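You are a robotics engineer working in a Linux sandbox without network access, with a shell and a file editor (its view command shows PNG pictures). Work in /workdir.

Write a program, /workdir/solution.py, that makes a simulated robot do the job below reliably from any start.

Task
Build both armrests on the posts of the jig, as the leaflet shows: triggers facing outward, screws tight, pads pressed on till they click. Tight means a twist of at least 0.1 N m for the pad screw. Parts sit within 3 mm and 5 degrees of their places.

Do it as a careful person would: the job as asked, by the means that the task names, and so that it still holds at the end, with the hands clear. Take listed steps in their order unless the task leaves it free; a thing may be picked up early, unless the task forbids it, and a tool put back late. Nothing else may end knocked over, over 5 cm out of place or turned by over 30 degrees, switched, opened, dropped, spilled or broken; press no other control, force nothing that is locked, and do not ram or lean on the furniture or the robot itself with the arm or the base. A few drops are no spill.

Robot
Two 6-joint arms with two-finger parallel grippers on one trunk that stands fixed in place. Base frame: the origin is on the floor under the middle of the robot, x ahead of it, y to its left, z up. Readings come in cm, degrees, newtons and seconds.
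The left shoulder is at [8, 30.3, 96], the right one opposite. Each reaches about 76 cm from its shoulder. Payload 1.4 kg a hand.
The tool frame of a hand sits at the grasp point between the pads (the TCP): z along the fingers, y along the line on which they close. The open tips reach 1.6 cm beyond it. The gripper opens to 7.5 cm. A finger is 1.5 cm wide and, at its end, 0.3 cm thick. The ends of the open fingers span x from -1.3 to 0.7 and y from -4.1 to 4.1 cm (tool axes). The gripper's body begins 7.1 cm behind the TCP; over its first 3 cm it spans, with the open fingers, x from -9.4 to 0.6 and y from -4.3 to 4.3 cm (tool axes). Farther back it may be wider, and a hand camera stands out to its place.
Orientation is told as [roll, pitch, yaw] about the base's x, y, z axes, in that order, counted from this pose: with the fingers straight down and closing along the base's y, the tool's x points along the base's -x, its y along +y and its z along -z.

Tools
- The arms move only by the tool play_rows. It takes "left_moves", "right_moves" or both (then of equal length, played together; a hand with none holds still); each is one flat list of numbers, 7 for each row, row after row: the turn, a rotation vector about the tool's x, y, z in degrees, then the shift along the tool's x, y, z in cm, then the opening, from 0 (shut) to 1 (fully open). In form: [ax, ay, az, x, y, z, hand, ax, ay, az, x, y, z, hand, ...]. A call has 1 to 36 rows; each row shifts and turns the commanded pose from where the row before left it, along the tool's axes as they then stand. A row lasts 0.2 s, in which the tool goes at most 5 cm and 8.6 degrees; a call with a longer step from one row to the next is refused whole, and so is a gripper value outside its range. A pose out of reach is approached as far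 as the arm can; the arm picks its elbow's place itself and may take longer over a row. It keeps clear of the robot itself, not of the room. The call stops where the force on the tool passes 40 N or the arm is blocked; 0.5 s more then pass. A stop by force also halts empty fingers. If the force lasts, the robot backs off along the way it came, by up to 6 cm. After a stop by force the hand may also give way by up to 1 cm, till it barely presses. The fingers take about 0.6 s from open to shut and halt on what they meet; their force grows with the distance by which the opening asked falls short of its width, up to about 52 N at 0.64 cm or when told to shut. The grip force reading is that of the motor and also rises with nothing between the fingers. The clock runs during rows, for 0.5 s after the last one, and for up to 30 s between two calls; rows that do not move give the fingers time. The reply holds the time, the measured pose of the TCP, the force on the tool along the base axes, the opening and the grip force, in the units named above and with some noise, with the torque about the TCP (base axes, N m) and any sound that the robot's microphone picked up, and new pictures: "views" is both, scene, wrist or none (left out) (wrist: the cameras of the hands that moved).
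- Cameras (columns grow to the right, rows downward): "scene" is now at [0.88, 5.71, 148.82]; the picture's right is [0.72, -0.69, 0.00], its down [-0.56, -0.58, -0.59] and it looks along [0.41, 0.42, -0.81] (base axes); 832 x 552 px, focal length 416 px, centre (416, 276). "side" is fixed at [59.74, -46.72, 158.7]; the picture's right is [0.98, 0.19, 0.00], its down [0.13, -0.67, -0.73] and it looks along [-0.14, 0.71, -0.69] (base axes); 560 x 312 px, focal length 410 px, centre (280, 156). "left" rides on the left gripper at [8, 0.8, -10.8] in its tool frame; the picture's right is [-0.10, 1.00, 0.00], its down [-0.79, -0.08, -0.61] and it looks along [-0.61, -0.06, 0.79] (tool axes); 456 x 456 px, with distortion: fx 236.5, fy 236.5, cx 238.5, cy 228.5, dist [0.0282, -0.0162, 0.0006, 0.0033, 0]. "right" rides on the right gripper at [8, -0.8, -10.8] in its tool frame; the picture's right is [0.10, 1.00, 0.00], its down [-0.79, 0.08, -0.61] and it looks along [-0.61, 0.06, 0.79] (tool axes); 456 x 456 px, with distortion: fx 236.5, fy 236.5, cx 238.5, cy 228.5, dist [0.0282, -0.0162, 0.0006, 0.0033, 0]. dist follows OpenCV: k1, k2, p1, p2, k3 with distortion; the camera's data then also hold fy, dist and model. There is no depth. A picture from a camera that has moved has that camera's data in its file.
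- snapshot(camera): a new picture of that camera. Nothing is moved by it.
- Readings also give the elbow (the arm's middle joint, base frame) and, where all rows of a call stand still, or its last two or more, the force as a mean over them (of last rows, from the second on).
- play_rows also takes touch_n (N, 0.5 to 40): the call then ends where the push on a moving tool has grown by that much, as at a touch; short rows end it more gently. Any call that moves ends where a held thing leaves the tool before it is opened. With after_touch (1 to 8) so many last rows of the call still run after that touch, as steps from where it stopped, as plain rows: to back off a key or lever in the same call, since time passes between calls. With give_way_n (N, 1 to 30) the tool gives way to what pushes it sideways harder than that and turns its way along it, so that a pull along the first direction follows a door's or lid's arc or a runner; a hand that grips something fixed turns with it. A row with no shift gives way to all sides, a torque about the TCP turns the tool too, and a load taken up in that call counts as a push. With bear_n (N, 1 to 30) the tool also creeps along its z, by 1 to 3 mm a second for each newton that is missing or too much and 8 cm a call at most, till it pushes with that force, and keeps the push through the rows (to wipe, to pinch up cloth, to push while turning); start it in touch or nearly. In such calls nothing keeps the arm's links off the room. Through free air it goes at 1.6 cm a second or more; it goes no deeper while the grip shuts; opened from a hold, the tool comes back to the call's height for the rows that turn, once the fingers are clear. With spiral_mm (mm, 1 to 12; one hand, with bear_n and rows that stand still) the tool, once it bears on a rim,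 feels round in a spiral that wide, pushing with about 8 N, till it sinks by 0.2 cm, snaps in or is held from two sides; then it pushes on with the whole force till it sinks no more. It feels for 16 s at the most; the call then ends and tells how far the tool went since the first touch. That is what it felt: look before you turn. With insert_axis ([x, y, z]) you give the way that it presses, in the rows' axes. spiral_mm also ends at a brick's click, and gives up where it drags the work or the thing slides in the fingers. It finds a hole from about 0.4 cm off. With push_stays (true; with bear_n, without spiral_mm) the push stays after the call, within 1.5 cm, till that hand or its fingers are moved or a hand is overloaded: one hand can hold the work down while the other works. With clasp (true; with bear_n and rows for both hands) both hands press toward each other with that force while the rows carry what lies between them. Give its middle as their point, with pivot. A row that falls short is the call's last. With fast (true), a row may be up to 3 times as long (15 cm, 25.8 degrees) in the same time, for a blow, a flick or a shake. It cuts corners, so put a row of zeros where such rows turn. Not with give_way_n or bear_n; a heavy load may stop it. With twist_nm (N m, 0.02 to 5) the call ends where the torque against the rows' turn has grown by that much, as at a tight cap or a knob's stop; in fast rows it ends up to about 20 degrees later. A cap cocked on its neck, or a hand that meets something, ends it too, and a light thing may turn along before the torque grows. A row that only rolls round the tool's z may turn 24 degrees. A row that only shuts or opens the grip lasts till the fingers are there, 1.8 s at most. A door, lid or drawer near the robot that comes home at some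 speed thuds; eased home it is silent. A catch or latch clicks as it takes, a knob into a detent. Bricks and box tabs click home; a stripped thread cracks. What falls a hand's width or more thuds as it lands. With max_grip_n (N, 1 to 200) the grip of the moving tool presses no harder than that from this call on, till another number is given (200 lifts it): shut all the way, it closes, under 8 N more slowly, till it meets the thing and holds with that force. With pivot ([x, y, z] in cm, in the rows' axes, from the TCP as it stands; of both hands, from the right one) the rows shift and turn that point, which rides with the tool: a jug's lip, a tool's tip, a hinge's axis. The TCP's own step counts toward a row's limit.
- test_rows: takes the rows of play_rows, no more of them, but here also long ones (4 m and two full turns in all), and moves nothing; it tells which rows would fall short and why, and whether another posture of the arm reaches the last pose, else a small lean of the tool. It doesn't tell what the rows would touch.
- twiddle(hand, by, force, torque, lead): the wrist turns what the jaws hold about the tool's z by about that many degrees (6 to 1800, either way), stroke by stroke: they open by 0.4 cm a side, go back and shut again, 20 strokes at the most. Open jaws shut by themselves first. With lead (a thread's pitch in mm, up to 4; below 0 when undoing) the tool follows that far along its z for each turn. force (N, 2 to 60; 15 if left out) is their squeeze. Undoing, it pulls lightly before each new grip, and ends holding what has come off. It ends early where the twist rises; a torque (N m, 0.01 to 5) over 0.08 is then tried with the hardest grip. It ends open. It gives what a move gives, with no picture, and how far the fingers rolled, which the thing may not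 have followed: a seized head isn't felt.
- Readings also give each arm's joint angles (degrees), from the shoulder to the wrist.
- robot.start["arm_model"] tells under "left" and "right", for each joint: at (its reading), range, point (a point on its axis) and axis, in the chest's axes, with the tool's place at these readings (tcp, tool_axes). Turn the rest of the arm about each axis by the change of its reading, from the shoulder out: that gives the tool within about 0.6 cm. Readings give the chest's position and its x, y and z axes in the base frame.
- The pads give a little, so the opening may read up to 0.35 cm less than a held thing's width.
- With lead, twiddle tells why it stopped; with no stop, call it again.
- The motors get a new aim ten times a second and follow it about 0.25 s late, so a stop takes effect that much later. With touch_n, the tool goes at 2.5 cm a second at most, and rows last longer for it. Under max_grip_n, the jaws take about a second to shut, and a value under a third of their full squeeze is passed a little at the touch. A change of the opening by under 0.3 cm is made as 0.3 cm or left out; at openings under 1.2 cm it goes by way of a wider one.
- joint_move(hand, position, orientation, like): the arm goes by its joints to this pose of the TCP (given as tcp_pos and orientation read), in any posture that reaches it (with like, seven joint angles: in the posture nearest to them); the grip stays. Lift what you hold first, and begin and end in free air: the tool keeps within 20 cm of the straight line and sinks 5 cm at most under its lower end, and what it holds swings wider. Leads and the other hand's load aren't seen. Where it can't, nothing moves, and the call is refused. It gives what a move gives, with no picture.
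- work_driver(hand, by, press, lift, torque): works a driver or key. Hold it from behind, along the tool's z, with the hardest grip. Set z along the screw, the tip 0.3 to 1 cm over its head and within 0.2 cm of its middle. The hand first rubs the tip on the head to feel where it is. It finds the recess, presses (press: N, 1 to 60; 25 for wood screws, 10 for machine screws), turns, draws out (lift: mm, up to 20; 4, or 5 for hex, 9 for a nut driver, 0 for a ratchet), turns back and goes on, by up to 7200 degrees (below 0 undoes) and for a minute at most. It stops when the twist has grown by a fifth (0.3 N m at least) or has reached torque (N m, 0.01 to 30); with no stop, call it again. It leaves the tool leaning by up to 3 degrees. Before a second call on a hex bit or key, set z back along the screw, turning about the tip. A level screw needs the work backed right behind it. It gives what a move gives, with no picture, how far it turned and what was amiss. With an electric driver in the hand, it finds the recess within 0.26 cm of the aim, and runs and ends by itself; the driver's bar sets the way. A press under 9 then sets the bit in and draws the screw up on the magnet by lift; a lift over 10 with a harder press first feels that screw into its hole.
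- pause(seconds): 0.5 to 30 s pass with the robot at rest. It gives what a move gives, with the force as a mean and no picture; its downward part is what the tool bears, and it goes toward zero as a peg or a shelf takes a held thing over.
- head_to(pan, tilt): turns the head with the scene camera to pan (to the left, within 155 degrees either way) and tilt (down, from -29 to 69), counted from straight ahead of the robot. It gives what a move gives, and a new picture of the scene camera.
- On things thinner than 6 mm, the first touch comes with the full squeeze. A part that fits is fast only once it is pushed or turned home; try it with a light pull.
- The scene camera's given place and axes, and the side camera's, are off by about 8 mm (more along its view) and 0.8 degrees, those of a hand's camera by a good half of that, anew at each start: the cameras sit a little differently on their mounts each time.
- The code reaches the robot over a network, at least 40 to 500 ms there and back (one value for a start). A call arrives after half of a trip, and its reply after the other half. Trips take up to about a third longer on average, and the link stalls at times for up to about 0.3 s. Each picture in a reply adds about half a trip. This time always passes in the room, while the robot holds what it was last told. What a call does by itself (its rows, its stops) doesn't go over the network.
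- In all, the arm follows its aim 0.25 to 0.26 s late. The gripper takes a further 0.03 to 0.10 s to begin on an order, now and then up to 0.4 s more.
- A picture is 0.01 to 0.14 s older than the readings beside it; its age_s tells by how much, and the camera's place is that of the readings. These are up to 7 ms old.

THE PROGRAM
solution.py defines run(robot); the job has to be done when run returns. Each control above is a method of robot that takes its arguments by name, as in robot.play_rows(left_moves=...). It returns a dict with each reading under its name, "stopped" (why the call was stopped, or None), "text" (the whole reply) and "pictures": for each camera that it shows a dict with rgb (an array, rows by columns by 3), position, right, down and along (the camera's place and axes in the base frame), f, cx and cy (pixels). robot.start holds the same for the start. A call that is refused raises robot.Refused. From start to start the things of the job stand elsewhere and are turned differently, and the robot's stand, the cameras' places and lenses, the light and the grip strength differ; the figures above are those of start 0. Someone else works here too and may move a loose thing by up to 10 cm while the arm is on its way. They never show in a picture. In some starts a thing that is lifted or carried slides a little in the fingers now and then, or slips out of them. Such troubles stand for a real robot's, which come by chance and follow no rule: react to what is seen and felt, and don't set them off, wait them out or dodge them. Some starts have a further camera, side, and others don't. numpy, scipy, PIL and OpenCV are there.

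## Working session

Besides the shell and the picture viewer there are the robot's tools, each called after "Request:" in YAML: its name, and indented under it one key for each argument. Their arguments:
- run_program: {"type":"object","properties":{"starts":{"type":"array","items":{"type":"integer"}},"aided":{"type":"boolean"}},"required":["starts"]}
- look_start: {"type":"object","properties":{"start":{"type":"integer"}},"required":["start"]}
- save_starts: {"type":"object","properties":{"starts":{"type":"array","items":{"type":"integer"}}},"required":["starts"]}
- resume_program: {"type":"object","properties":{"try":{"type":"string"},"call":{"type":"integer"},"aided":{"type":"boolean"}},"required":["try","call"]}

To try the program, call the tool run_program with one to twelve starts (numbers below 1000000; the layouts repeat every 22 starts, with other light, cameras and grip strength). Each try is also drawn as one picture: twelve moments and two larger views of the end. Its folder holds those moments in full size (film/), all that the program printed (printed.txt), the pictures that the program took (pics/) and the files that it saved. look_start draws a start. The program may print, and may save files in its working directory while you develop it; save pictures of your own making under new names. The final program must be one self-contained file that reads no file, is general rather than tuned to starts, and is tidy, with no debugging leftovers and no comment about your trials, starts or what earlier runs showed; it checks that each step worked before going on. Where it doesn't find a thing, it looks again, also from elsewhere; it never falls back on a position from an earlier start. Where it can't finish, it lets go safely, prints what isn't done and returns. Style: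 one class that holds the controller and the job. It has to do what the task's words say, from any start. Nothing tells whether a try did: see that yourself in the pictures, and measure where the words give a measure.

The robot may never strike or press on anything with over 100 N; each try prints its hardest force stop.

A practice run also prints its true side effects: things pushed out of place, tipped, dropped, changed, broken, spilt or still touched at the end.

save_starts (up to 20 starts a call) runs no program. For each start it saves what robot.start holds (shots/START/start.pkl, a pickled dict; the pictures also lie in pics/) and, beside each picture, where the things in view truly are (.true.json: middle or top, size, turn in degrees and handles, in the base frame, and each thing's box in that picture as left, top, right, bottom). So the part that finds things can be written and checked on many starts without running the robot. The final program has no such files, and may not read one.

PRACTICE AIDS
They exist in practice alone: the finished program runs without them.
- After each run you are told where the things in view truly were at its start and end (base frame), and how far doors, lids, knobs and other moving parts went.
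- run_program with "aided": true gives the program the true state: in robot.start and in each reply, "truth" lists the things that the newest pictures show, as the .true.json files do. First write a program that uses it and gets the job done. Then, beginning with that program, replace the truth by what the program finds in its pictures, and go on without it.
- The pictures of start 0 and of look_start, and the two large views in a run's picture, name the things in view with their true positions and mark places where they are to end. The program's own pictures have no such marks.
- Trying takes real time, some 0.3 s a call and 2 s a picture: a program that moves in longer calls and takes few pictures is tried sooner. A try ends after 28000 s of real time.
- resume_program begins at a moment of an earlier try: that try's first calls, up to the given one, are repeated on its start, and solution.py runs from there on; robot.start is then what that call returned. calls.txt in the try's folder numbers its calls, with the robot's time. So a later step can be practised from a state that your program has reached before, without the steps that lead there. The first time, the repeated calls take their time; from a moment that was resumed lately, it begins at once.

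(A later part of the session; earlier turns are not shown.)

```bash
cd /workdir && cat src/b4_detect.py; cat mo.py off2.py
```

```text
# ---------------------------------------------------------------- finding loose parts

# Colour against the mat, its spread, and the cell size (cm) at which a part is searched for.
LOOKS = {
    'pad': ([0.16, 0.13, -1.15], [0.05, 0.06, 0.4], 0.5),
    'column': ([0.16, 0.13, -0.95], [0.05, 0.06, 0.5], 0.4),
    'plate': ([0.21, -0.1, 0.05], [0.045, 0.08, 0.55], 0.3),
    'trigger': ([0.72, -0.43, -0.5], [0.17, 0.22, 0.6], 0.2),
    'screw': ([0.21, -0.14, -0.2], [0.06, 0.07, 0.7], 0.1),
    'spring': ([0.15, 0.06, -0.3], [0.05, 0.06, 0.9], 0.1),
}
YELLOW = -0.5


def likeness(colour, kind):
    """How much of each colour is that of a part; small parts are seen blended with the mat."""
    mean, spread = np.float32(LOOKS[kind][:2])
    share = np.clip(colour[..., :1] / mean[0], 0, 1) if kind in SHINY else np.float32([1])
    return share[..., 0] / (1 + (((colour - share * mean) / spread) ** 2).sum(-1) ** 2 / 25)


def silhouettes(view, items, margin):
    mask = np.zeros(view.rgb.shape[:2], np.uint8)
    for item in items:
        local = inv(world(view.camera)) @ world(item)
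        for part in MODELS[item.kind]:
            corners = apply(local, part.points)
            if corners[:, 2].min() > 1:
                cv2.fillConvexPoly(mask, cv2.convexHull(pixels(view, corners).round().astype(np.int32)), 1)
    return cv2.dilate(mask, np.ones((2 * margin + 1,) * 2))


def stencil(kind, pose, eye, middle, cell, half):
    """Weights that favour a part's silhouette, as the eye sees it on a level plane, and those of a band round it."""
    mask = np.zeros((2 * half + 1,) * 2, np.uint8)
    for part in MODELS[kind]:
        rays = apply(pose, part.points) - eye
        corners = (eye + rays * (middle[2] - eye[2]) / np.minimum(rays[:, 2:], -1) - middle)[:, :2] / cell + half
        cv2.fillConvexPoly(mask, cv2.convexHull((16 * corners).round().astype(np.int32)), 1, shift=4)
    band = cv2.dilate(mask, cv2.getStructuringElement(cv2.MORPH_ELLIPSE, (9, 9))) - cv2.dilate(mask, np.ones((3, 3)))
    return np.float32(mask / mask.sum()), np.float32(band / max(band.sum(), 1))


def detect(view, kind, known, centre, reach, count, rests):
    """The likeliest poses of a kind of part on the table near a place, in one of some rests, as (score, pose), best first."""
    cell, eye = LOOKS[kind][2], world(view.camera)[:3, 3]
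    corners = np.vstack([part.points for part in MODELS[kind]])
    size = np.ptp(corners, axis=0)
    height = TABLE + (0.4 if kind == 'screw' else size[2] / 2)
    half = int(0.75 * size.max() / cell) + 6
    steps = np.arange(-int(reach / cell) - 2 * half, int(reach / cell) + 2 * half + 1) * cell
    spots = np.dstack([*np.meshgrid(centre[0] + steps, centre[1] + steps), np.full((len(steps),) * 2, height)])
    uv = project(view, spots.reshape(-1, 3)).reshape(len(steps), -1, 2).astype(np.float32)
    covered = silhouettes(view, known + view.robot_parts, 2) > 0
    alike = likeness(view.colour, kind)
    busy = np.maximum(alike, (0.9 if kind in SHINY else 0.5) * np.clip(view.colour[..., 0] / 0.15, 0, 1))
    busy *= np.clip((view.colour[..., 1] - YELLOW) / 0.2, 0, 1) if kind in SHINY else 1
    alike, busy = (cv2.remap(np.float32(np.where(covered, 0.15, layer)), uv, None, cv2.INTER_LINEAR, borderValue=0.15)
                   for layer in (alike, busy))
    width = np.sqrt(size.min() * size.max()) / cell
    blobs = cv2.GaussianBlur(alike, (0, 0), 0.3 * width) - cv2.GaussianBlur(busy, (0, 0), 0.9 * width)
    blobs[norm(spots[..., :2] - centre[:2]) > reach] = 0

    def match(at, rest, yaw, slack):
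        window = tuple(slice(k - half - slack, k + half + slack + 1) for k in at)
        inside, band = stencil(kind, flat(*spots[at][:2], yaw) @ rest, eye, spots[at], cell, half)
        scores = cv2.matchTemplate(alike[window], inside, cv2.TM_CCORR) - cv2.matchTemplate(busy[window], band, cv2.TM_CCORR)
        _, score, _, place = cv2.minMaxLoc(scores)
        return score, (at[0] + place[1] - slack, at[1] + place[0] - slack), rest, yaw

    found = []
    for _ in range(count):
        seed = np.unravel_index(blobs.argmax(), blobs.shape)
        if blobs[seed] < 0.06:
            break
        best = max((match(seed, rest, yaw, half // 2) for rest, period in rests for yaw in range(0, period, 12)), key=first)
        for turn in (6, 3, 2):
            best = max((match(best[1], best[2], best[3] + k * turn, half // 6) for k in (-2, -1, 0, 1, 2)), key=first)
        found.append((best[0], flat(*spots[best[1]][:2], best[3]) @ best[2]))
        blobs[norm(spots - spots[seed]) < 0.6 * size.min() + 0.3] = 0
        blobs[(abs(apply(inv(found[-1][1]), spots)[..., :2]) < size[:2] / 2 + 0.2 * size.max() + 0.4).all(-1)
              & (norm(spots[..., :2] - found[-1][1][:2, 3]) < size.max())] = 0
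    found.sort(key=first, reverse=True)
    return [(score, pose) for k, (score, pose) in enumerate(found)
            if all(norm(pose[:2, 3] - better[:2, 3]) > 0.8 * size.min() + 0.3 for _, better in found[:k])]


def same_place(one, other, small=1.0):
    """Whether two sightings of a kind of part are of the same one; small parts count as two if they are farther apart than small."""
    return norm(top_of(one)[:2] - top_of(other)[:2]) < (small if one.kind in SHINY else 2.3 if one.kind == 'trigger' else 3.8)


def loosened(kind, pose, sigma, pivot=None, parent=None):
    """A body that a fit may shift and turn about a pivot."""
    pivot = pose if pivot is None else pivot
    return body(kind, inv(pivot) @ pose, body('block', pivot, parent, sigma))


def resting(kind, pose, spread=0.6, turn=6):
    """A body that may slide and turn on the table; a fallen column may also lean on something."""
    leaning = kind == 'column' and pose[2, 2] < 0.7
    pivot = apply(pose, PARTS[kind].middle) if leaning else pose[:3, 3]
    part = loosened(kind, pose, [spread, spread, *((0.5, 5, 5) if leaning else (0.04, 0.15, 0.15)), turn], shift(*pivot))
    part.loose = True
    return part


def brightness(view, pose, points):
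    uv = project(view, apply(pose, points)).astype(np.float32)
    return cv2.remap(view.colour[..., 2], uv[None], None, cv2.INTER_LINEAR, borderMode=cv2.BORDER_REPLICATE)[0]


def turned_right(view, kind, pose):
    """Of a pose and its half turn, the one in which a column's slot or a trigger's cup lies where the picture has it."""
    def evidence(option):
        if kind == 'column':
            gap, wall = ([[x, y, 8.4] for x in (1.35, 1.5, 1.65) for y in ys] for ys in (np.linspace(-0.5, 0.5, 5), (-2, -1.6, 1.6, 2)))
        else:
            gap, wall = disc(-1.35, 0, 1.45, 0.35), disc(-1.35, 0, 1.45, 0.9)
        return abs(brightness(view, option, gap) - np.median(brightness(view, option, wall))).mean()

    return max(pose, pose @ rot(Z, 180), key=evidence) if kind in ('column', 'trigger') else pose


def recognise(view, kind, pose, known):
    """Fit a part's outline from a rough pose; returns the pose, and the share of the outline that lies on edges."""
    part = resting(kind, turned_right(view, kind, pose), turn=20 if kind == 'screw' else 6)
    seen, share = fit([(view, part)], known + [part], (3, 3, 2, 2) if kind in SHINY else (6, 5, 4, 3, 2, 2), 3)[0]
    return turned_right(view, kind, world(part)), share * (seen > 10)


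def in_view(view, points, others, margin=0.5):
    uv = project(view, points)
    inside = (uv > 30).all(1) & (uv < np.array(view.rgb.shape[1::-1]) - 30).all(1)
    return inside & ~hidden(points, world(view.camera)[:3, 3], [(item, margin) for item in others + view.robot_parts])


def clutter(view, plate, others):
    """How strongly something stands out against the floor of a plate, and where along the plate that is."""
    x, y = np.meshgrid(np.arange(-1.6, 1.65, 0.1), np.arange(-6.8, 6.85, 0.1))
    floor = np.c_[x.ravel(), y.ravel(), np.full(x.size, 0.2)]
    grey = brightness(view, plate.pose, floor).reshape(x.shape)
    plain = np.minimum(np.hypot(x, y) - 0.72, np.hypot(x, abs(y) - 3.6) - 0.41) > 0.25
    plain &= in_view(view, apply(plate.pose, floor), others, 0.3).reshape(x.shape)
    odd = plain * np.minimum(abs(grey - median_filter(grey, (55, 1), mode='mirror')), 0.5)
    odd = cv2.GaussianBlur(odd, (0, 0), 3.5, borderType=cv2.BORDER_CONSTANT)
    return odd.max(), y.ravel()[odd.argmax()]


def patches(view, mask, least, height):
    """For each patch of at least so many pixels in a mask, where its rays meet a level plane."""
    _, labels, stats, _ = cv2.connectedComponentsWithStats(mask.astype(np.uint8))
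    return [on_plane(view, np.argwhere(labels == k)[:, ::-1], height) for k in np.nonzero(stats[1:, 4] >= least)[0] + 1]


def zone(pose, *boxes):
    """Room that the arms keep out of."""
    item = body('block', pose)
    item.boxes = boxes
    return item
import sys,glob,cv2
from vis0 import tile
# mo.py cols size run:call ...
F=[f for a in sys.argv[3:] for f in sorted(glob.glob('runs/%s/o%03d_*.jpg'%(a.split(':')[0].replace('_','_start'),int(a.split(':')[1]))))]
tile([cv2.resize(cv2.imread(f),(int(sys.argv[2]),)*2,interpolation=cv2.INTER_AREA) for f in F],int(sys.argv[1]),labels=[f.split('/')[1][9:]+' '+f.split('/')[-1][1:-4] for f in F])
import shutil;shutil.copy('v/a.png','v/b.png')
from dv import *
import devb
class R: start={}
def load(state): return Dev(R,state)
def restore(D,L,i,cams):
    """put D into the state at log index i, with pictures from neighbouring snapshots"""
    for h,a in D.arms.items():
        s=L[i][3][h];a.read=s['read'];a.slack=s['slack'];a.base=s['base'];a.width=s['width'];a.offset=s['offset']
    D.reply={'pictures':{k:v for j in cams for k,v in L[j][2]['pictures'].items()}}
def pairs(L): return [i for i in range(1,len(L)-1) if L[i][0]==L[i+1][0]=='snapshot' and L[i-1][0]!='snapshot']
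def view_at(D,L,i):
    restore(D,L,i,[i]);n=[k for k in L[i][2]['pictures'] if k in('left','right')][0]
    return D.views(D.arms[n])[0]
def loadrun(run,state):
    f=sorted(glob.glob('runs/%s/state_%s*.pkl'%(run,state)))[0];D=load(f);D.out=sys.stdout
    return D,pickle.load(open('runs/%s/log.pkl'%run,'rb'))
```

```bash
cd /workdir && grep -v "  settle" runs/068_start63/notes.txt | sed -n 1,22p | cut -c1-420; grep -c stock runs/068_start63/notes.txt; grep "col" runs/068_start63/notes.txt | cut -c1-200 | head -12
```

```text
5 camera 9 0.84 [7.10 0.91 -9.93]
6 camera 1 0.95 [7.08 0.85 -9.82]
7 camera 1 0.97 [7.07 0.83 -9.82]
8 camera 1 0.97 [7.06 0.83 -9.81]
18 camera 4 0.98 [7.82 -1.26 -10]
19 camera 1 0.98 [7.81 -1.24 -10]
20 camera 1 0.98 [7.78 -1.24 -10]
23 camera 1 0.97 [7.77 -1.26 -10]
29   truth 
29 CHECKPOINT setup t=114 real=97
29   truth 
29 CHECKPOINT 0029 t=114 real=97
31 stock [51 -3.97] [('pad', 50, -38, 0.74), ('pad', 65, 39, 0.68), ('col', 67, 2, 0.58), ('col', 50, 38, 0.56), ('pla', 62, 21, 0.73), ('pla', 49, -29, 0.69), ('tri', 34, -1, 0.72), ('tri', 35, 22, 0.71), ('scr', 37, -15, 0.35), ('scr', 43, 7, 0.28), ('scr', 58, -21, 0.27), ('scr', 54, -46, 0.25), ('scr', 39, 17, 0.2), ('spr', 48, -8, 0.38), ('spr', 77, -14, 0.34), ('spr', 75, 23, 0.34), ('spr', 43, -55, 0.3), ('spr
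34 stock [48 -7.67] [('spr', 49, -8, 0.62)]
35 stock [77 -14] []
39 stock [75 23] []
41 stock [43 -55] []
44 stock [68 -55] []
46 stock [60 44] []
47 stock [62 28] []
49 stock [22 -48] []
50 stock [48 -34] [('pad', 50, -38, 0.79), ('pla', 49, -29, 0.6)]
212
31 stock [51 -3.97] [('pad', 50, -38, 0.74), ('pad', 65, 39, 0.68), ('col', 67, 2, 0.58), ('col', 50, 38, 0.56), ('pla', 62, 21, 0.73), ('pla', 49, -29, 0.69), ('tri', 34, -1, 0.72), ('tri', 35, 22, 0
126 stock [51 -3.97] [('pad', 50, -38, 0.76), ('pad', 65, 39, 0.69), ('col', 67, 2, 0.56), ('col', 50, 38, 0.55), ('pla', 49, -29, 0.56), ('pla', 62, 21, 0.74), ('tri', 35, 22, 0.3), ('tri', 33, -1, 0
133 stock [51 -3.97] [('pad', 50, -38, 0.76), ('pad', 65, 39, 0.69), ('col', 67, 2, 0.58), ('col', 50, 38, 0.57), ('pla', 49, -29, 0.56), ('pla', 62, 21, 0.74), ('tri', 33, -1, 0.66), ('tri', 35, 22, 
142 stock [51 -3.97] [('pad', 50, -38, 0.76), ('pad', 65, 39, 0.69), ('col', 67, 2, 0.58), ('col', 50, 38, 0.57), ('col', 54, 46, 0.5), ('pla', 62, 21, 0.74), ('pla', 49, -29, 0.56), ('tri', 33, -1, 0
149 TROUBLE no column was found
151 stock [51 -3.97] [('pad', 50, -38, 0.76), ('pad', 65, 39, 0.68), ('col', 67, 2, 0.58), ('col', 50, 38, 0.56), ('col', 54, 46, 0.5), ('pla', 62, 21, 0.74), ('pla', 49, -29, 0.56), ('tri', 35, 22, 0
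180 stock [51 -3.97] [('pad', 50, -38, 0.76), ('pad', 65, 39, 0.68), ('col', 67, 2, 0.58), ('col', 50, 38, 0.54), ('pla', 49, -29, 0.81), ('pla', 62, 21, 0.73), ('tri', 35, 22, 0.3), ('tri', 33, -1, 0
187 stock [51 -3.97] [('pad', 50, -38, 0.76), ('pad', 65, 39, 0.68), ('col', 67, 2, 0.58), ('col', 50, 38, 0.56), ('pla', 62, 21, 0.73), ('pla', 49, -29, 0.81), ('tri', 33, -1, 0.66), ('tri', 35, 22, 
196 stock [51 -3.97] [('pad', 50, -38, 0.76), ('pad', 65, 39, 0.68), ('col', 67, 2, 0.57), ('col', 50, 38, 0.57), ('pla', 62, 21, 0.73), ('pla', 49, -29, 0.81), ('tri', 35, 22, 0.3), ('tri', 33, -1, 0
201 TROUBLE no column was found
203 stock [51 -3.97] [('pad', 50, -38, 0.76), ('pad', 65, 39, 0.68), ('col', 50, 38, 0.56), ('col', 67, 2, 0.57), ('col', 53, 41, 0.42), ('pla', 49, -29, 0.81), ('pla', 62, 21, 0.74), ('tri', 35, 22, 
211 stock [63 -3.79] [('col', 67, 2, 0.67)]
```

```bash
cd /workdir && grep -v "  settle" runs/068_start63/notes.txt | awk '$1>=50 && $1<=150' | cut -c1-200 | grep -v "\[\]$" | head -50; cat > t_v.py <<'E'
# t_v.py run call... : tile the pictures of these calls
import sys,pickle,cv2,numpy as np
from vis0 import tile
L=pickle.load(open('runs/%s/log.pkl'%sys.argv[1].replace('_','_start'),'rb'))
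ims=[];lab=[]
for i in map(int,sys.argv[3:]):
    for k,p in L[i][2].get('pictures',{}).items():
        im=(255*(np.array(p['rgb'])[...,::-1]/255.)**.75).astype(np.uint8);ims.append(cv2.resize(im,(int(im.shape[1]*456/im.shape[0]),456))[:,:456] if im.shape[0]!=456 else im);lab.append('%d %s'%(i,k))
tile(ims,int(sys.argv[2]),labels=lab)
E
ls runs/068_start63 | grep -v "^o" | head -20
```

```text
50 stock [48 -34] [('pad', 50, -38, 0.79), ('pla', 49, -29, 0.6)]
58 stock [34 -22] [('scr', 37, -15, 0.5)]
62 stock [26 -1.92] [('tri', 33, -1, 0.66)]
64 stock [58 -24] [('scr', 58, -21, 0.54)]
65 stock [50 -24] [('pla', 49, -29, 0.78), ('scr', 58, -21, 0.52)]
77 stock [52 -48] [('spr', 55, -47, 0.66)]
99 stock [55 -46] [('pad', 51, -38, 0.61)]
101 stock [49 -29] [('pla', 49, -29, 0.56), ('scr', 58, -21, 0.52)]
101 clutter 0.14 1.40
102 stock [48 -4.73] [('spr', 49, -8, 0.61)]
103 stock [48 -4.73] [('spr', 49, -8, 0.61)]
104 stock [46 -42] [('pad', 50, -38, 0.76), ('spr', 55, -47, 0.66)]
104   truth 
104 CHECKPOINT inventory t=530 real=542
104   truth 
104 CHECKPOINT 0104 t=530 real=542
104 GATHER spring [49 -7.59] 1.38
105 stock [49 -7.59] [('spr', 49, -8, 0.61)]
105 MOVE spring [49 -7.59] right 3.93 None False [31 44 93 25 105 39] [58 58 66 32 90 0.47]
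106 pre-grasp [0.97 1.00] [-0.26 -0.06 -0.00] [0.00 -0.00 -0.01 -0.02 0.01 0.01]
113 gripped [-0.01 0.01 0.02 0.23 0.07 -0.09] 1.08 15.70
117   probe 0.39 0.04 0 [0.31 -0.02] 1.38
118   probe 0.39 0.04 0 [0.31 0.04] 1.40
119   probe 0.39 0.08 0 [0.29 0.14] 1.40
120   probe 0.39 0.08 0 [0.36 0.14] 1.40
121   probe 0.39 0.10 0 [0.40 0.18] 1.40
123   truth 
123 CHECKPOINT 0123 t=586 real=598
126 stock [51 -3.97] [('pad', 50, -38, 0.76), ('pad', 65, 39, 0.69), ('col', 67, 2, 0.56), ('col', 50, 38, 0.55), ('pla', 49, -29, 0.56), ('pla', 62, 21, 0.74), ('tri', 35, 22, 0.3), ('tri', 33, -1, 0
133 stock [51 -3.97] [('pad', 50, -38, 0.76), ('pad', 65, 39, 0.69), ('col', 67, 2, 0.58), ('col', 50, 38, 0.57), ('pla', 49, -29, 0.56), ('pla', 62, 21, 0.74), ('tri', 33, -1, 0.66), ('tri', 35, 22, 
142 stock [51 -3.97] [('pad', 50, -38, 0.76), ('pad', 65, 39, 0.69), ('col', 67, 2, 0.58), ('col', 50, 38, 0.57), ('col', 54, 46, 0.5), ('pla', 62, 21, 0.74), ('pla', 49, -29, 0.56), ('tri', 33, -1, 0
149 TROUBLE no column was found
149   truth 
149 CHECKPOINT 0149 t=709 real=738
calls.txt
film
film.png
notes.txt
pics
printed.txt
solution.py
state_0029.pkl
state_0104.pkl
state_0123.pkl
state_0149.pkl
state_0178.pkl
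state_0201.pkl
state_0218.pkl
state_0240.pkl
state_0262.pkl
state_0286.pkl
state_0302.pkl
state_0328.pkl
state_0346.pkl
```

```bash
cd /workdir && grep -v "  settle" runs/068_start63/notes.txt | awk '$1>=123 && $1<=142' | cut -c1-100 | grep "\[\]$" | head; python3 t_v.py 068_63 3 124 125 127 128 129 130 131 132
```

```text
128 stock [67 1.73] []
129 stock [67 1.73] []
130 stock [50 38] []
131 stock [50 38] []
137 stock [67 1.74] []
138 stock [67 1.74] []
139 stock [50 38] []
140 stock [50 38] []Traceback (most recent call last):
  File "/workdir/t_v.py", line 4, in <module>
    L=pickle.load(open('runs/%s/log.pkl'%sys.argv[1].replace('_','_start'),'rb'))
                  ~~~~^^^^^^^^^^^^^^^^^^^^^^^^^^^^^^^^^^^^^^^^^^^^^^^^^^^^^^^^^^
FileNotFoundError: [Errno 2] No such file or directory: 'runs/068_start63/log.pkl'
```

View /workdir/v/a.png

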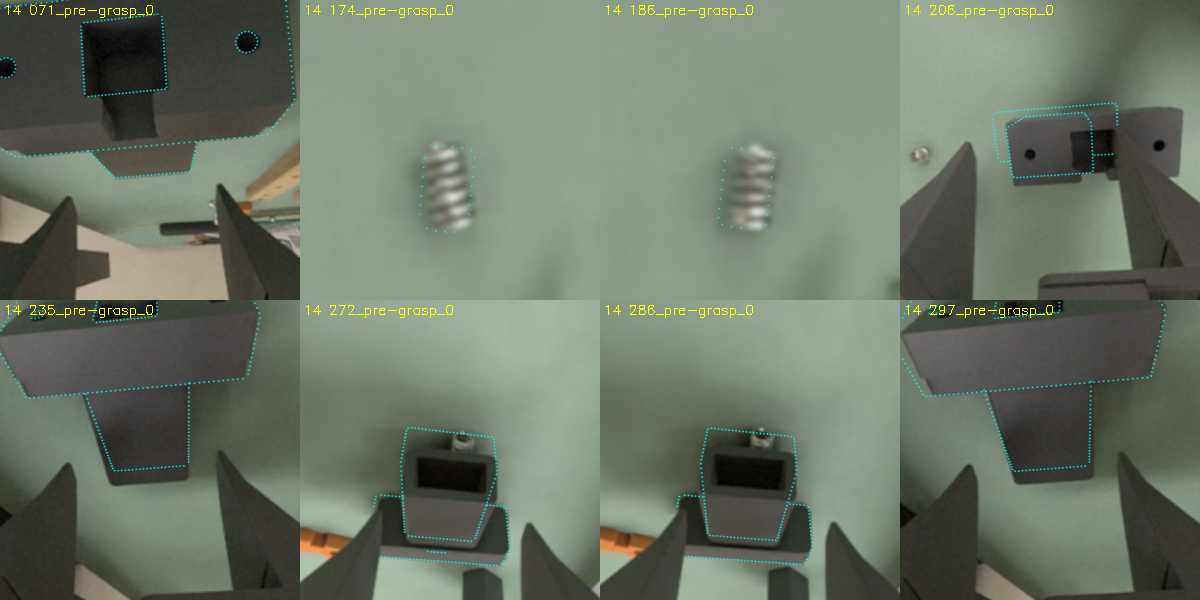

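```bash
cd /workdir && tail -5 runs/068_start63/printed.txt; tail -3 runs/068_start63/notes.txt | cut -c1-150; grep CHECKP runs/068_start63/notes.txt | tail -2; tail -3 runs/068_start63/calls.txt | cut -c1-200; ls runs/068_start63/pics | wc -l;  ls runs/068_start63/pics | sed -n 150,160p; free -m; dmesg 2>/dev/null | tail -3; df -h /workdir | tail -1; cat /sys/fs/cgroup/memory.max /sys/fs/cgroup/memory.events 2>/dev/null
```

```text
Setback while trying to mount a column: no column was found
Setback while trying to mount a column: no column was found
Setback while trying to mount a column: no column was found
Setback while trying to mount a column: no column was found
Setback while trying to mount a column: no column was found
415 TROUBLE no column was found
415   truth 
415 CHECKPOINT 0415 t=2132 real=2335
392 CHECKPOINT 0392 t=2025 real=2203
415 CHECKPOINT 0415 t=2132 real=2335
415 2131.8 s play_rows
416 2137.7 s play_rows
417 2138.9 s head_to
530
144_right.png
145_right.json
145_right.png
167_scene.json
167_scene.png
169_left.json
169_left.png
170_left.json
170_left.png
171_left.json
171_left.png
               total        used        free      shared  buff/cache   available
Mem:            3984         381        3061          13         811        3602
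Swap:              0           0           0
/dev/vda        252G   52G   30G  64% /
```

```bash
cd /workdir && python3 - <<'E'
from ed import *
sub('devb.py',"""        s.log.append((control,k,dict(d),""","""        s.flush()
        s.log.append((control,k,dict(d),""")
sub('devb.py',"""    def save(s): pickle.dump(s.log,open('log.pkl','wb'));""","""    def flush(s):
        if s.robot is not R0 and hasattr(s.robot,'play_rows'):
            with open('log.pkl','ab') as f:
                for e in s.log: pickle.dump(e,f)
            s.log=[]
    def save(s): s.flush();""")
sub('devb.py',"import json\nclass Halt","""def readlog(run):
    L=[]
    with open('runs/%s/log.pkl'%run,'rb') as f:
        while f.peek(1):
            e=pickle.load(f);L+=e if isinstance(e,list) else [e]
    return L
import json
class Halt""")
sub('off2.py',"pickle.load(open('runs/%s/log.pkl'%run,'rb'))","readlog(run)")
sub('t_v.py',"L=pickle.load(open('runs/%s/log.pkl'%sys.argv[1].replace('_','_start'),'rb'))","from devb import readlog\nL=readlog(sys.argv[1].replace('_','_start'))")
E
cat ed.py | head -20; grep -n "s.log" devb.py | cut -c1-140; sed -n 126,133p runs/068_start63/calls.txt; ls runs/068_start63/pics | grep png | sed -n 60,80p | tr '\n' ' '
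```

```text
def sub(p,a,b):
    p='/workdir/src/'+p;s=open(p).read();assert a in s,(p,a);open(p,'w').write(s.replace(a,b))
def between(p,a,b,new):
    p='/workdir/src/'+p;s=open(p).read();i=s.index(a);j=s.index(b,i) if b else len(s);open(p,'w').write(s[:i]+new+s[j:])
28:        s.log=[('start',{},dict(robot.start),{})];s.marks=[];s.out=open('notes.txt','w',buffering=1);s.t0=time.time()
30:        else: vars(s).update(pickle.load(open(state,'rb')));s.sounds=[];s.robot=robot;s.reply=robot.start;s.log*=s.n+1;[vars(a).setdefaul
47:        s.log.append((control,k,dict(d),{h:dict(q=s.joints(a),aim=a.aim.copy(),read=a.read.copy(),slack=a.slack.copy(),width=a.width,moun
53:        d=super().play(arm,aims,**k);s.log[-1][3][arm.name]['aim']=arm.aim.copy();return d
57:    def mark(s,*tag): s.marks.append((len(s.log)-1,*tag))
58:    def save(s): pickle.dump(s.log,open('log.pkl','wb'));s.note('END t=%.0f real=%.0f cpu=%.0f'%(s.reply['time_s'],time.time()-s.t0,time.
126 598.2 s head_to
127 614.0 s play_rows
128 616.5 s play_rows
129 620.3 s play_rows
130 625.5 s play_rows
131 628.9 s play_rows
132 637.1 s play_rows
133 638.3 s head_to
118_left.png 120_right.png 122_right.png 124_left.png 127_right.png 129_left.png 131_left.png 134_right.png 136_right.png 137_right.png 138_right.png 139_right.png 140_right.png 142_right.png 143_right.png 144_right.png 145_right.png 167_scene.png 169_left.png 170_left.png 171_left.png Traceback (most recent call last):
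  File "<stdin>", line 2, in <module>
  File "/workdir/ed.py", line 2, in sub
    p='/workdir/src/'+p;s=open(p).read();assert a in s,(p,a);open(p,'w').write(s.replace(a,b))
                          ~~~~^^^
FileNotFoundError: [Errno 2] No such file or directory: '/workdir/src/devb.py'
```

```bash
cd /workdir && python3 - <<'E'
from ed import *
sub('../devb.py',"""        s.log.append((control,k,dict(d),""","""        s.flush()
        s.log.append((control,k,dict(d),""")
sub('../devb.py',"""    def save(s): pickle.dump(s.log,open('log.pkl','wb'));""","""    def flush(s):
        if hasattr(s.robot,'play_rows'):
            with open('log.pkl','ab') as f:
                for e in s.log: pickle.dump(e,f)
            s.log=[]
    def save(s): s.flush();""")
sub('../devb.py',"import json\nclass Halt","""def readlog(run,only=None):
    L=[]
    with open('runs/%s/log.pkl'%run,'rb') as f:
        while f.peek(1):
            e=pickle.load(f);L+=e if isinstance(e,list) else [e]
    return L
import json
class Halt""")
sub('../off2.py',"pickle.load(open('runs/%s/log.pkl'%run,'rb'))","readlog(run)")
sub('../t_v.py',"L=pickle.load(open('runs/%s/log.pkl'%sys.argv[1].replace('_','_start'),'rb'))","from devb import readlog\nL=readlog(sys.argv[1].replace('_','_start'))")
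E
cat > t_63.py <<'E'
from off2 import *
from vis0 import tile
D=load('runs/068_start63/state_0123.pkl');D.out=sys.stdout
P='runs/068_start63/pics/'
ims=[]
for n in ('169_left','170_left','171_left','172_left'):
    try: j=json.load(open(P+n+'.json'))
    except: continue
    rgb=cv2.imread(P+n+'.png')[...,::-1]
    if n=='169_left': print(j)
    ims.append(rgb[...,::-1].copy())
tile(ims,4)
print([ (t.kind,fmt(t.pose[:3,3]),fmt(t.pose[2,:3])) for t in D.things if t.kind=='column'],D.mislaid)
E
python3 t_63.py | cut -c1-700
```

```text
{'position': [58.17, 8.2, 104.47], 'right': [0.5318, -0.7436, 0.4053], 'down': [-0.8468, -0.4599, 0.2674], 'along': [-0.0124, -0.4854, -0.8743], 'f': 236.5, 'cx': 238.5, 'cy': 228.5, 'fy': 236.5, 'dist': [0.0282, -0.0162, 0.0006, 0.0033, 0], 'model': 'radial', 'age_s': 0.044}
[] {'plate', 'spring', 'column', 'pad'}
```

View /workdir/v/a.png

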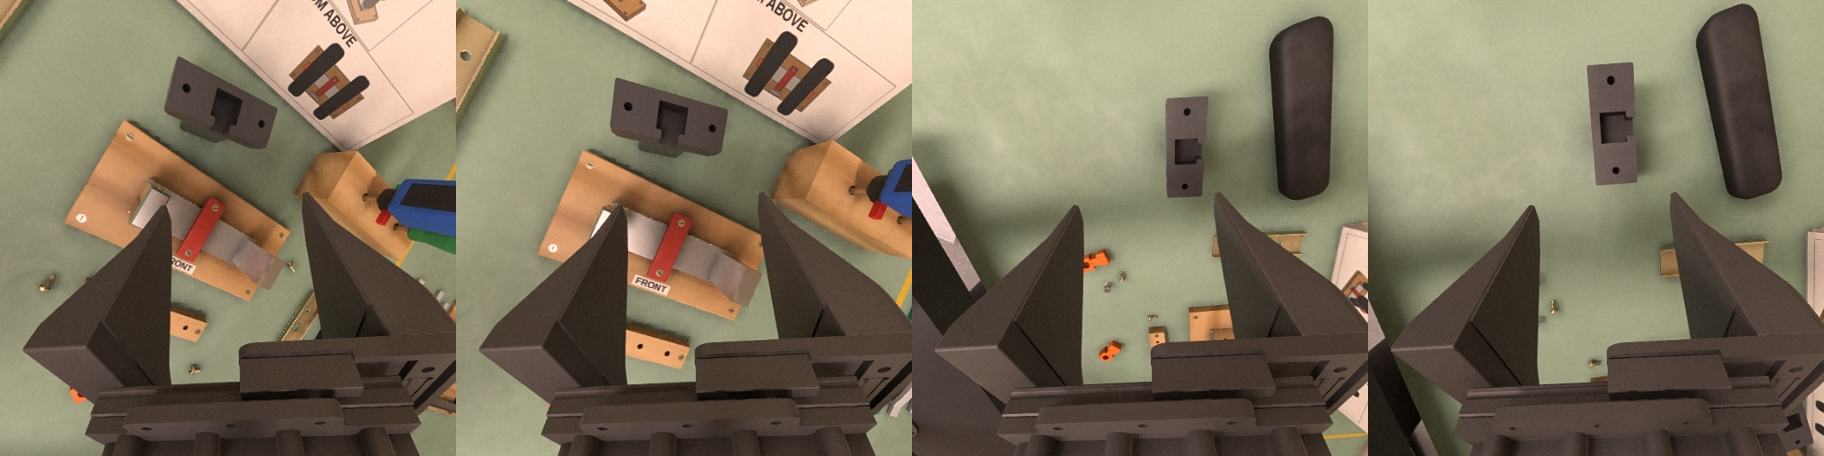

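```bash
cd /workdir && sed -n '/^def make_view/,/^def pixels/p' src/b3_vision.py | head -50; cat > t_63.py <<'E'
from off2 import *
from vis0 import tile
D=load('runs/068_start63/state_0123.pkl');D.out=sys.stdout
P='runs/068_start63/pics/'
def pic(n):
    j=json.load(open(P+n+'.json'));j['rgb']=cv2.imread(P+n+'.png')[...,::-1];return j
for n,pts in (('169_left',[(200,90),(250,130),(100,80),(120,180)]),('171_left',[(275,125),(390,100),(100,100),(345,245)]),('172_left',[(245,95),(370,100),(100,100),(330,260)])):
    v=make_view(pic(n),None,[])
    print(n,[(v.rgb[y,x].round(),v.colour[y-2:y+3,x-2:x+3].mean((0,1))) for x,y in pts])
E
python3 t_63.py | cut -c1-700
```

```text
def make_view(picture, camera, robot_parts):
    rgb = cv2.GaussianBlur(picture['rgb'].astype(np.float32), (0, 0), 0.6)
    grey = rgb.mean(2, keepdims=True)
    tint = (rgb[..., 0] - rgb[..., 1]) / (rgb[..., 0] + rgb[..., 1] + 25)
    return Record(rgb=rgb, image=2.5 * (rgb - grey) + 0.58 * grey, tint=tint, colour=against_mat(rgb),
                  camera=camera, robot_parts=robot_parts,
                  focal=np.array([picture['f'], picture.get('fy', picture['f'])]),
                  centre=np.array([picture['cx'], picture['cy']]), dist=np.array(picture.get('dist', np.zeros(5))))


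def distort(view, xy):
    k, x, y = view.dist, xy[..., 0], xy[..., 1]
    r = np.minimum(x * x + y * y, 2.5)
    gain = 1 + r * (k[0] + r * (k[1] + r * k[4]))
    return np.stack([x * gain + 2 * k[2] * x * y + k[3] * (r + 2 * x * x), y * gain + k[2] * (r + 2 * y * y) + 2 * k[3] * x * y], -1)


def pixels(view, points):
169_left [(array([82., 69., 64.], dtype=float32), array([ 0.34,  0.08, -0.66], dtype=float32)), (array([77., 63., 58.], dtype=float32), array([ 0.34,  0.06, -0.73], dtype=float32)), (array([154., 156., 124.], dtype=float32), array([ 0.16, -0.07,  0.1 ], dtype=float32)), (array([205., 148., 102.], dtype=float32), array([ 0.49, -0.2 ,  0.04], dtype=float32))]
171_left [(array([101.,  85.,  81.], dtype=float32), array([ 0.32,  0.1 , -0.47], dtype=float32)), (array([68., 58., 52.], dtype=float32), array([ 0.34,  0.07, -0.82], dtype=float32)), (array([188., 187., 154.], dtype=float32), array([ 0.18, -0.04,  0.27], dtype=float32)), (array([76., 63., 54.], dtype=float32), array([ 0.35,  0.02, -0.73], dtype=float32))]
172_left [(array([98., 84., 78.], dtype=float32), array([ 0.32,  0.1 , -0.49], dtype=float32)), (array([64., 52., 48.], dtype=float32), array([ 0.35,  0.08, -0.88], dtype=float32)), (array([184., 182., 149.], dtype=float32), array([ 0.18, -0.04,  0.25], dtype=float32)), (array([70., 62., 53.], dtype=float32), array([ 0.29,  0.03, -0.78], dtype=float32))]
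```

```bash
cd /workdir && grep -n "def against_mat" -A22 src/*.py | cut -d- -f3- | cut -c1-200; python3 - <<'E'
import cv2,glob,numpy as np
# mat colour by start and camera, from the first calibration pictures
for d in sorted(glob.glob('/workdir/runs/068_*'))+sorted(glob.glob('/workdir/runs/064_*')):
    out=[]
    for cam in ('scene','left','right'):
        F=sorted(glob.glob(d+'/pics/*_%s.png'%cam))[1:8]
        px=np.vstack([cv2.imread(f)[::6,::6,::-1].reshape(-1,3) for f in F]).astype(float)+1
        l=np.log(px);a=l[:,0]-l[:,1];b=l[:,2]-l[:,1]
        m=(px.mean(1)>90)&(a<0.06)&(b<-0.02)
        h,xe,ye=np.histogram2d(a[m],b[m],bins=[np.arange(-.5,.1,.015),np.arange(-.5,.1,.015)]);h=cv2.GaussianBlur(h,(0,0),1)
        i,j=np.unravel_index(h.argmax(),h.shape);out.append('%5.2f %5.2f'%(xe[i],ye[j]))
    print(d[-11:],' | '.join(out))
E
```

```text
src/b3_vision.py:29:def against_mat(rgb):
    """Logarithms of red by green, blue by green and green, counted from the colour of the mat."""
    red, green, blue = np.moveaxis(np.log(rgb + 8), 2, 0)
    colour = np.dstack([red - green, blue - green, green])
    some = colour[::4, ::4].reshape(-1, 3)
    some = some[(abs(some - [-0.21, -0.12, 5]) < [0.14, 0.17, 0.9]).all(1)]
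    if len(some) < 50:
        return colour - np.float32([-0.17, -0.15, 5])
    return colour - np.median(some[abs(some[:, 0] - np.percentile(some[:, 0], 35)) < 0.03], axis=0)


def make_view(picture, camera, robot_parts):
    rgb = cv2.GaussianBlur(picture['rgb'].astype(np.float32), (0, 0), 0.6)
    grey = rgb.mean(2, keepdims=True)
    tint = (rgb[..., 0] - rgb[..., 1]) / (rgb[..., 0] + rgb[..., 1] + 25)
    return Record(rgb=rgb, image=2.5 * (rgb - grey) + 0.58 * grey, tint=tint, colour=against_mat(rgb),
                  camera=camera, robot_parts=robot_parts,
                  focal=np.array([picture['f'], picture.get('fy', picture['f'])]),
                  centre=np.array([picture['cx'], picture['cy']]), dist=np.array(picture.get('dist', np.zeros(5))))


def distort(view, xy):
    k, x, y = view.dist, xy[..., 0], xy[..., 1]
068_start44  0.03 -0.14 | -0.14 -0.15 | -0.15 -0.15
068_start46 -0.18 -0.17 | -0.18 -0.17 | -0.14 -0.18
068_start48  0.04 -0.20 | -0.24 -0.15 | -0.20 -0.17
068_start50  0.04 -0.15 | -0.18 -0.14 | -0.20 -0.15
068_start51 -0.18 -0.21 | -0.14 -0.21 | -0.15 -0.21
068_start54 -0.12 -0.21 | -0.15 -0.17 | -0.14 -0.20
068_start56 -0.00 -0.15 | -0.20 -0.15 | -0.20 -0.14
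068_start58 -0.20 -0.17 | -0.17 -0.17 | -0.15 -0.14
068_start59  0.01 -0.11 | -0.23 -0.05 | -0.20 -0.08
068_start60 -0.17 -0.24 | -0.17 -0.21 | -0.21 -0.17
068_start62  0.04 -0.18 | -0.20 -0.18 | -0.18 -0.18
068_start63  0.01 -0.12 | -0.02 -0.23 | -0.09 -0.18
064_start23  0.01 -0.14 | -0.20 -0.12 | -0.18 -0.14
064_start24 -0.21 -0.15 | -0.17 -0.18 | -0.14 -0.18
064_start25 -0.12 -0.18 | -0.14 -0.18 | -0.12 -0.17
064_start27  0.01 -0.18 | -0.21 -0.21 | -0.23 -0.17
064_start28  0.01 -0.14 | -0.18 -0.17 | -0.17 -0.17
064_start30 -0.17 -0.20 | -0.09 -0.24 | -0.15 -0.18
064_start31 -0.02 -0.09 | -0.21 -0.14 | -0.23 -0.09
064_start33  0.04 -0.12 | -0.14 -0.14 | -0.17 -0.11
064_start35 -0.20 -0.20 | -0.18 -0.17 | -0.17 -0.15
064_start38 -0.20 -0.14 | -0.18 -0.14 | -0.20 -0.14
064_start40 -0.17 -0.18 | -0.17 -0.17 | -0.20 -0.14
064_start43  0.04 -0.11 | -0.20 -0.12 | -0.20 -0.11
```

```bash
cd /workdir && python3 - <<'E'
from ed import *
between('b3_vision.py',"    some = some[(abs(some - [-0.21","    return colour - np.median(some","""    some = some[(abs(some - [-0.15, -0.15, 5]) < [0.27, 0.22, 0.9]).all(1)]
    if len(some) < 50:
        return colour - np.float32([-0.17, -0.15, 5])
    some = some[some[:, 0] < np.percentile(some[:, 0], 6) + 0.1]
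""")
E
grep -n "tint" src/*.py | cut -c1-200; cat > t_m.py <<'E'
from devb import *
def old(rgb):
    red, green, blue = np.moveaxis(np.log(rgb + 8), 2, 0)
    colour = np.dstack([red - green, blue - green, green])
    some = colour[::4, ::4].reshape(-1, 3)
    some = some[(abs(some - [-0.21, -0.12, 5]) < [0.14, 0.17, 0.9]).all(1)]
    if len(some) < 50: return np.float32([-0.17, -0.15, 5])
    return np.median(some[abs(some[:, 0] - np.percentile(some[:, 0], 35)) < 0.03], axis=0)
for d in sorted(glob.glob('/workdir/runs/068_*')):
    out=[]
    for cam in ('scene','left','right'):
        A=[];B=[]
        for f in sorted(glob.glob(d+'/pics/*_%s.png'%cam))[1:120:3]:
            rgb=cv2.GaussianBlur(cv2.imread(f)[...,::-1].astype(np.float32),(0,0),.6)
            c=against_mat(rgb)[0,0];r,g,b=np.log(rgb[0,0]+8);A.append(np.array([r-g,b-g,g])-c);B.append(old(rgb))
        A=np.array(A);B=np.array(B);m=np.median(A,0)
        out.append('%s dev %.2f/%.2f odd %d/%d diff %s'%(fmt(m[:2]),abs(A-m)[:,0].max(),abs(B-m)[:,0].max(),(abs(A-m)[:,0]>.04).sum(),(abs(B-m)[:,0]>.04).sum(),fmt(np.median(A-B,0)[:1])))
    print(d[-2:],' | '.join(out))
E
python3 t_m.py
```

```text
src/b3_vision.py:44:    tint = (rgb[..., 0] - rgb[..., 1]) / (rgb[..., 0] + rgb[..., 1] + 25)
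src/b3_vision.py:45:    return Record(rgb=rgb, image=2.5 * (rgb - grey) + 0.58 * grey, tint=tint, colour=against_mat(rgb),
src/b3_vision.py:149:    """Shiny things go by their tint where they lie on the mat, and elsewhere by their outermost edge."""
src/b3_vision.py:153:        return edge_profiles(view.tint, uv, normals, reach)
44 [-0.18 -0.13] dev 0.00/0.00 odd 0/0 diff [-0.00] | [-0.13 -0.16] dev 0.01/0.01 odd 0/0 diff [0.00] | [-0.14 -0.14] dev 0.15/0.06 odd 1/1 diff [0.00]
46 [-0.17 -0.15] dev 0.00/0.00 odd 0/0 diff [0.00] | [-0.17 -0.15] dev 0.01/0.01 odd 0/0 diff [0.00] | [-0.13 -0.19] dev 0.02/0.01 odd 0/0 diff [0.00]
48 [-0.18 -0.18] dev 0.00/0.00 odd 0/0 diff [-0.00] | [-0.23 -0.15] dev 0.02/0.03 odd 0/0 diff [-0.00] | [-0.17 -0.17] dev 0.21/0.01 odd 3/0 diff [0.00]
50 [-0.18 -0.15] dev 0.00/0.00 odd 0/0 diff [-0.00] | [-0.17 -0.13] dev 0.01/0.01 odd 0/0 diff [0.00] | [-0.19 -0.15] dev 0.20/0.05 odd 7/2 diff [-0.00]
51 [-0.17 -0.19] dev 0.00/0.00 odd 0/0 diff [-0.00] | [-0.13 -0.20] dev 0.01/0.01 odd 0/0 diff [0.00] | [-0.14 -0.21] dev 0.01/0.01 odd 0/0 diff [0.00]
54 [-0.11 -0.19] dev 0.00/0.00 odd 0/0 diff [0.00] | [-0.15 -0.18] dev 0.01/0.01 odd 0/0 diff [0.00] | [-0.13 -0.19] dev 0.16/0.01 odd 1/0 diff [0.00]
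56 [-0.22 -0.13] dev 0.00/0.00 odd 0/0 diff [-0.00] | [-0.18 -0.14] dev 0.17/0.01 odd 1/0 diff [-0.00] | [-0.18 -0.15] dev 0.21/0.01 odd 5/0 diff [-0.00]
58 [-0.19 -0.15] dev 0.00/0.00 odd 0/0 diff [-0.00] | [-0.16 -0.16] dev 0.01/0.01 odd 0/0 diff [0.00] | [-0.14 -0.14] dev 0.01/0.01 odd 0/0 diff [0.00]
59 [-0.20 -0.09] dev 0.00/0.00 odd 0/0 diff [-0.00] | [-0.21 -0.05] dev 0.01/0.01 odd 0/0 diff [-0.00] | [-0.18 -0.08] dev 0.01/0.01 odd 0/0 diff [-0.00]
60 [-0.15 -0.22] dev 0.00/0.00 odd 0/0 diff [0.00] | [-0.15 -0.22] dev 0.01/0.01 odd 0/0 diff [0.00] | [-0.20 -0.16] dev 0.01/0.01 odd 0/0 diff [0.00]
62 [-0.18 -0.18] dev 0.00/0.00 odd 0/0 diff [0.00] | [-0.18 -0.17] dev 0.01/0.01 odd 0/0 diff [-0.00] | [-0.17 -0.16] dev 0.01/0.01 odd 0/0 diff [0.00]
63 [-0.20 -0.12] dev 0.00/0.00 odd 0/0 diff [-0.00] | [-0.00 -0.21] dev 0.01/0.17 odd 0/40 diff [0.17] | [-0.08 -0.18] dev 0.01/0.01 odd 0/0 diff [0.00]
```

```bash
cd /workdir && sed -i 's/np.percentile(some\[:, 0\], 6) + 0.1\]/np.percentile(some[:, 0], 2) + 0.12]/' src/b3_vision.py && python3 t_m.py | grep -o "dev [0-9./]* odd [0-9/]*" | tr '\n' ' '; echo; grep -v "  settle\|  truth\|CHECKP" runs/068_start60/notes.txt | awk '$1>=600 && $1<=692' | cut -c1-190 | grep -v measured | head -70
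```

```text
dev 0.00/0.00 odd 0/0 dev 0.01/0.01 odd 0/0 dev 0.15/0.06 odd 1/1 dev 0.00/0.00 odd 0/0 dev 0.01/0.01 odd 0/0 dev 0.26/0.01 odd 2/0 dev 0.00/0.00 odd 0/0 dev 0.02/0.03 odd 0/0 dev 0.18/0.01 odd 2/0 dev 0.00/0.00 odd 0/0 dev 0.01/0.01 odd 0/0 dev 0.20/0.05 odd 4/2 dev 0.00/0.00 odd 0/0 dev 0.01/0.01 odd 0/0 dev 0.01/0.01 odd 0/0 dev 0.00/0.00 odd 0/0 dev 0.01/0.01 odd 0/0 dev 0.01/0.01 odd 0/0 dev 0.00/0.00 odd 0/0 dev 0.01/0.01 odd 0/0 dev 0.21/0.01 odd 1/0 dev 0.00/0.00 odd 0/0 dev 0.01/0.01 odd 0/0 dev 0.01/0.01 odd 0/0 dev 0.00/0.00 odd 0/0 dev 0.01/0.01 odd 0/0 dev 0.01/0.01 odd 0/0 dev 0.00/0.00 odd 0/0 dev 0.01/0.01 odd 0/0 dev 0.01/0.01 odd 0/0 dev 0.00/0.00 odd 0/0 dev 0.01/0.01 odd 0/0 dev 0.01/0.01 odd 0/0 dev 0.00/0.00 odd 0/0 dev 0.01/0.17 odd 0/40 dev 0.27/0.01 odd 1/0 
603 hover [0.16 -0.07 1.46] [0.31 -0.94 -0.17]
606 hover [0.02 -0.04 1.09] [-0.10 -0.47 0.34]
607   probe 0.62 0.68 0 [0.27 -0.01] 0.91
609 bit [-0.06 0.08 0.35]
612   run 11.00 [-0.16 0.39 -1.41] 0.05 [2.4, 3.0, 8.0]
614   run 11.00 [-0.15 0.41 -1.42] 0.04 [1.8, 0.4, 8.1]
616   run 11.75 [-0.26 0.50 -2.97] 0.05 [2.2, 3.0, 4.5]
618   run 11.75 [-0.27 0.52 -2.99] 0.03 [3.2, 0.8, 4.8]
620   run 12.50 [-0.22 0.61 -3.03] 0.03 [3.8, 2.9, 6.0]
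622   run 13.25 [-0.27 0.63 -3.15] 0.08 [3.6, 3.9, 6.4]
624   run 13.25 [-0.27 0.63 -3.15] 0.09 [4.7, 4.4, 6.1]
629   run 11.75 [-0.10 0.64 -2.96] 0.02 [1.5, 1.7, 4.2]
631   run 11.75 [-0.10 0.64 -2.96] 0.06 [1.9, 2.0, 3.5]
633   run 11.75 [-0.11 0.63 -2.96] -0.05 [2.3, 0.6, 4.3]
635   run 11.75 [-0.12 0.63 -2.96] 0.06 [2.3, 1.7, 4.4]
639 run False [-0.05 -0.11 -2.25] [-0.01, -0.03, -0.04]
640   out [0.33 0.07 0.31]
648 hover [0.13 -0.09 1.52] [-0.16 -0.10 -0.68]
649   probe 1.05 1.25 0 [-0.05 -0.06] 0.91
651 bit [-0.01 0.17 0.26]
654   run 11.00 [-0.10 0.49 -1.96] 0.05 [2.6, 1.7, 4.8]
656   run 11.00 [-0.06 0.47 -2.06] 0.05 [3.1, 2.7, 8.3]
658   run 11.00 [-0.06 0.47 -2.06] 0.03 [3.1, 2.5, 7.7]
660   run 11.75 [-0.02 0.53 -2.12] 0.07 [3.3, 2.4, 8.1]
662   run 12.50 [-0.09 0.63 -2.23] 0.05 [1.4, 1.4, 9.6]
664   run 12.50 [-0.08 0.63 -2.23] 0.10 [1.0, 1.3, 8.9]
667   run 12.50 [0.00 0.65 -2.13] 0.02 [1.6, 0.9, 7.6]
669   run 12.50 [0.03 0.68 -2.15] 0.04 [0.8, 2.1, 8.4]
671   run 12.50 [0.03 0.68 -2.15] 0.01 [2.1, 2.4, 5.8]
673   run 12.50 [0.01 0.69 -2.18] 0.06 [0.9, 0.5, 7.3]
675   run 12.50 [0.01 0.69 -2.18] 0.06 [1.9, 1.3, 7.9]
678   run 11.75 [0.02 0.60 -2.06] 0.04 [1.2, 0.6, 7.0]
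682 run False [0.06 0.06 -1.35] [-0.01, -0.02, -0.02]
683   out [0.45 -0.10 1.34]
691 TROUBLE the right hand is held up
```

```bash
cd /workdir && sed -i 's/np.percentile(some\[:, 0\], 2) + 0.12\]/np.percentile(some[:, 0], 4) + 0.11]/' src/b3_vision.py && grep -v "  settle\|CHECKP" runs/068_start60/notes.txt | awk '$1>=425 && $1<=610' | cut -c1-250 | grep "MOVE\|probed\|INSERTED\|rubbed\|down\|truth\|bit\|driver"; python3 mo.py 4 330 068_60:457 068_60:540 068_60:609 068_60:639
```

```text
450 probed [0.04 -0.03 1.03] [0.06 -0.07]
453 rubbed [0.04 -0.15 1.05] [0.00 0.00] [0.02 -0.15 0.64]
453 down [0.02 -0.15 0.64]
457 INSERTED screw 0.77 [0.24 0.76]
457   truth col(55.6 0.0 81.7 y-90 t0) tri(55.6 -1.4 85.1 y-89 t0) spr(55.6 14.0 85.8 y137 t0) pla(55.5 14.0 86.4 y90 t0) col(55.6 14.0 81.7 y90 t0) tri(55.6 15.3 85.1 y90 t0) spr(55.5 0.0 85.8 y76 t0) pla(55.4 0.0 86.4 y-90 t0) scr(59.2 0.0 86.3 y-1
459 MOVE screw [45 -9.89] right 3.35 (-1, -3.6) False [8.62 50 104 26 53 91] [37 37 86 18 108 23]
478 probed [0.04 -0.12 0.74] [0.03 -0.08]
478 down [0.04 -0.12 0.74]
482 INSERTED screw 0.68 [0.08 0.73]
482   truth col(55.6 0.0 81.7 y-90 t0) tri(55.6 -1.4 85.1 y-89 t0) spr(55.6 14.0 85.8 y137 t0) pla(55.5 14.0 86.4 y90 t0) col(55.6 14.0 81.7 y90 t0) tri(55.6 15.3 85.1 y90 t0) spr(55.5 0.0 85.8 y77 t0) pla(55.5 -0.1 86.4 y-89 t0) scr(59.2 0.0 86.3 y-
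484 MOVE screw [44 18] left 6.71 None False [2.01 40 118 15 64 105] [-27 33 135 27 67 57]
497   truth col(55.6 0.0 81.7 y-90 t0) tri(55.6 -1.4 85.1 y-89 t0) spr(55.6 14.0 85.8 y137 t0) pla(55.5 14.0 86.4 y90 t0) col(55.6 14.0 81.7 y90 t0) tri(55.6 15.3 85.1 y90 t0) spr(55.5 0.0 85.8 y77 t0) pla(55.5 -0.1 86.4 y-89 t0) scr(59.2 0.0 86.3 y-
498 MOVE screw [29 6.21] left 2.91 (1, -3.6) False [65 62 80 67 112 -35] [19 40 84 15 95 6.04]
536 probed [-0.10 0.00 0.85] [0.03 0.07]
536 down [-0.10 0.00 0.85]
540 INSERTED screw 0.58 [0.32 0.66]
540   truth col(55.6 0.0 81.7 y-90 t0) tri(55.6 -1.4 85.1 y-89 t0) spr(55.6 14.0 85.8 y137 t0) pla(55.5 14.0 86.4 y90 t0) col(55.6 14.0 81.7 y90 t0) tri(55.6 15.3 85.1 y90 t0) spr(55.5 0.0 85.8 y77 t0) pla(55.5 -0.1 86.4 y-89 t0) scr(59.2 0.0 86.3 y-
543 MOVE screw [29 30] left 2.98 (1, 3.6) False [33 40 130 32 119 -51] [23 26 106 6.81 97 8.38]
571 probed [-0.02 0.02 0.72] [0.01 0.12]
571 down [-0.02 0.02 0.72]
575 INSERTED screw 0.70 [0.12 0.71]
575   truth col(55.6 0.0 81.7 y-90 t0) tri(55.6 -1.4 85.1 y-89 t0) spr(55.7 13.9 85.9 y131 t4) pla(54.8 12.0 87.0 y59 t14) col(55.6 14.0 81.7 y90 t1) tri(55.6 15.3 85.1 y90 t1) spr(55.5 0.0 85.8 y77 t0) pla(55.5 -0.1 86.4 y-89 t0) scr(59.2 0.0 86.3 y
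577 driver 4.72 [191 0.79 225 1.00] [-0.09 -0.04 0.02 -0.01 0.03 -0.08] [0.10 0.00 0.04 -0.03 -0.17 0.06]
599 bit [0.22 0.06 0.49]
609 bit [-0.06 0.08 0.35]
```

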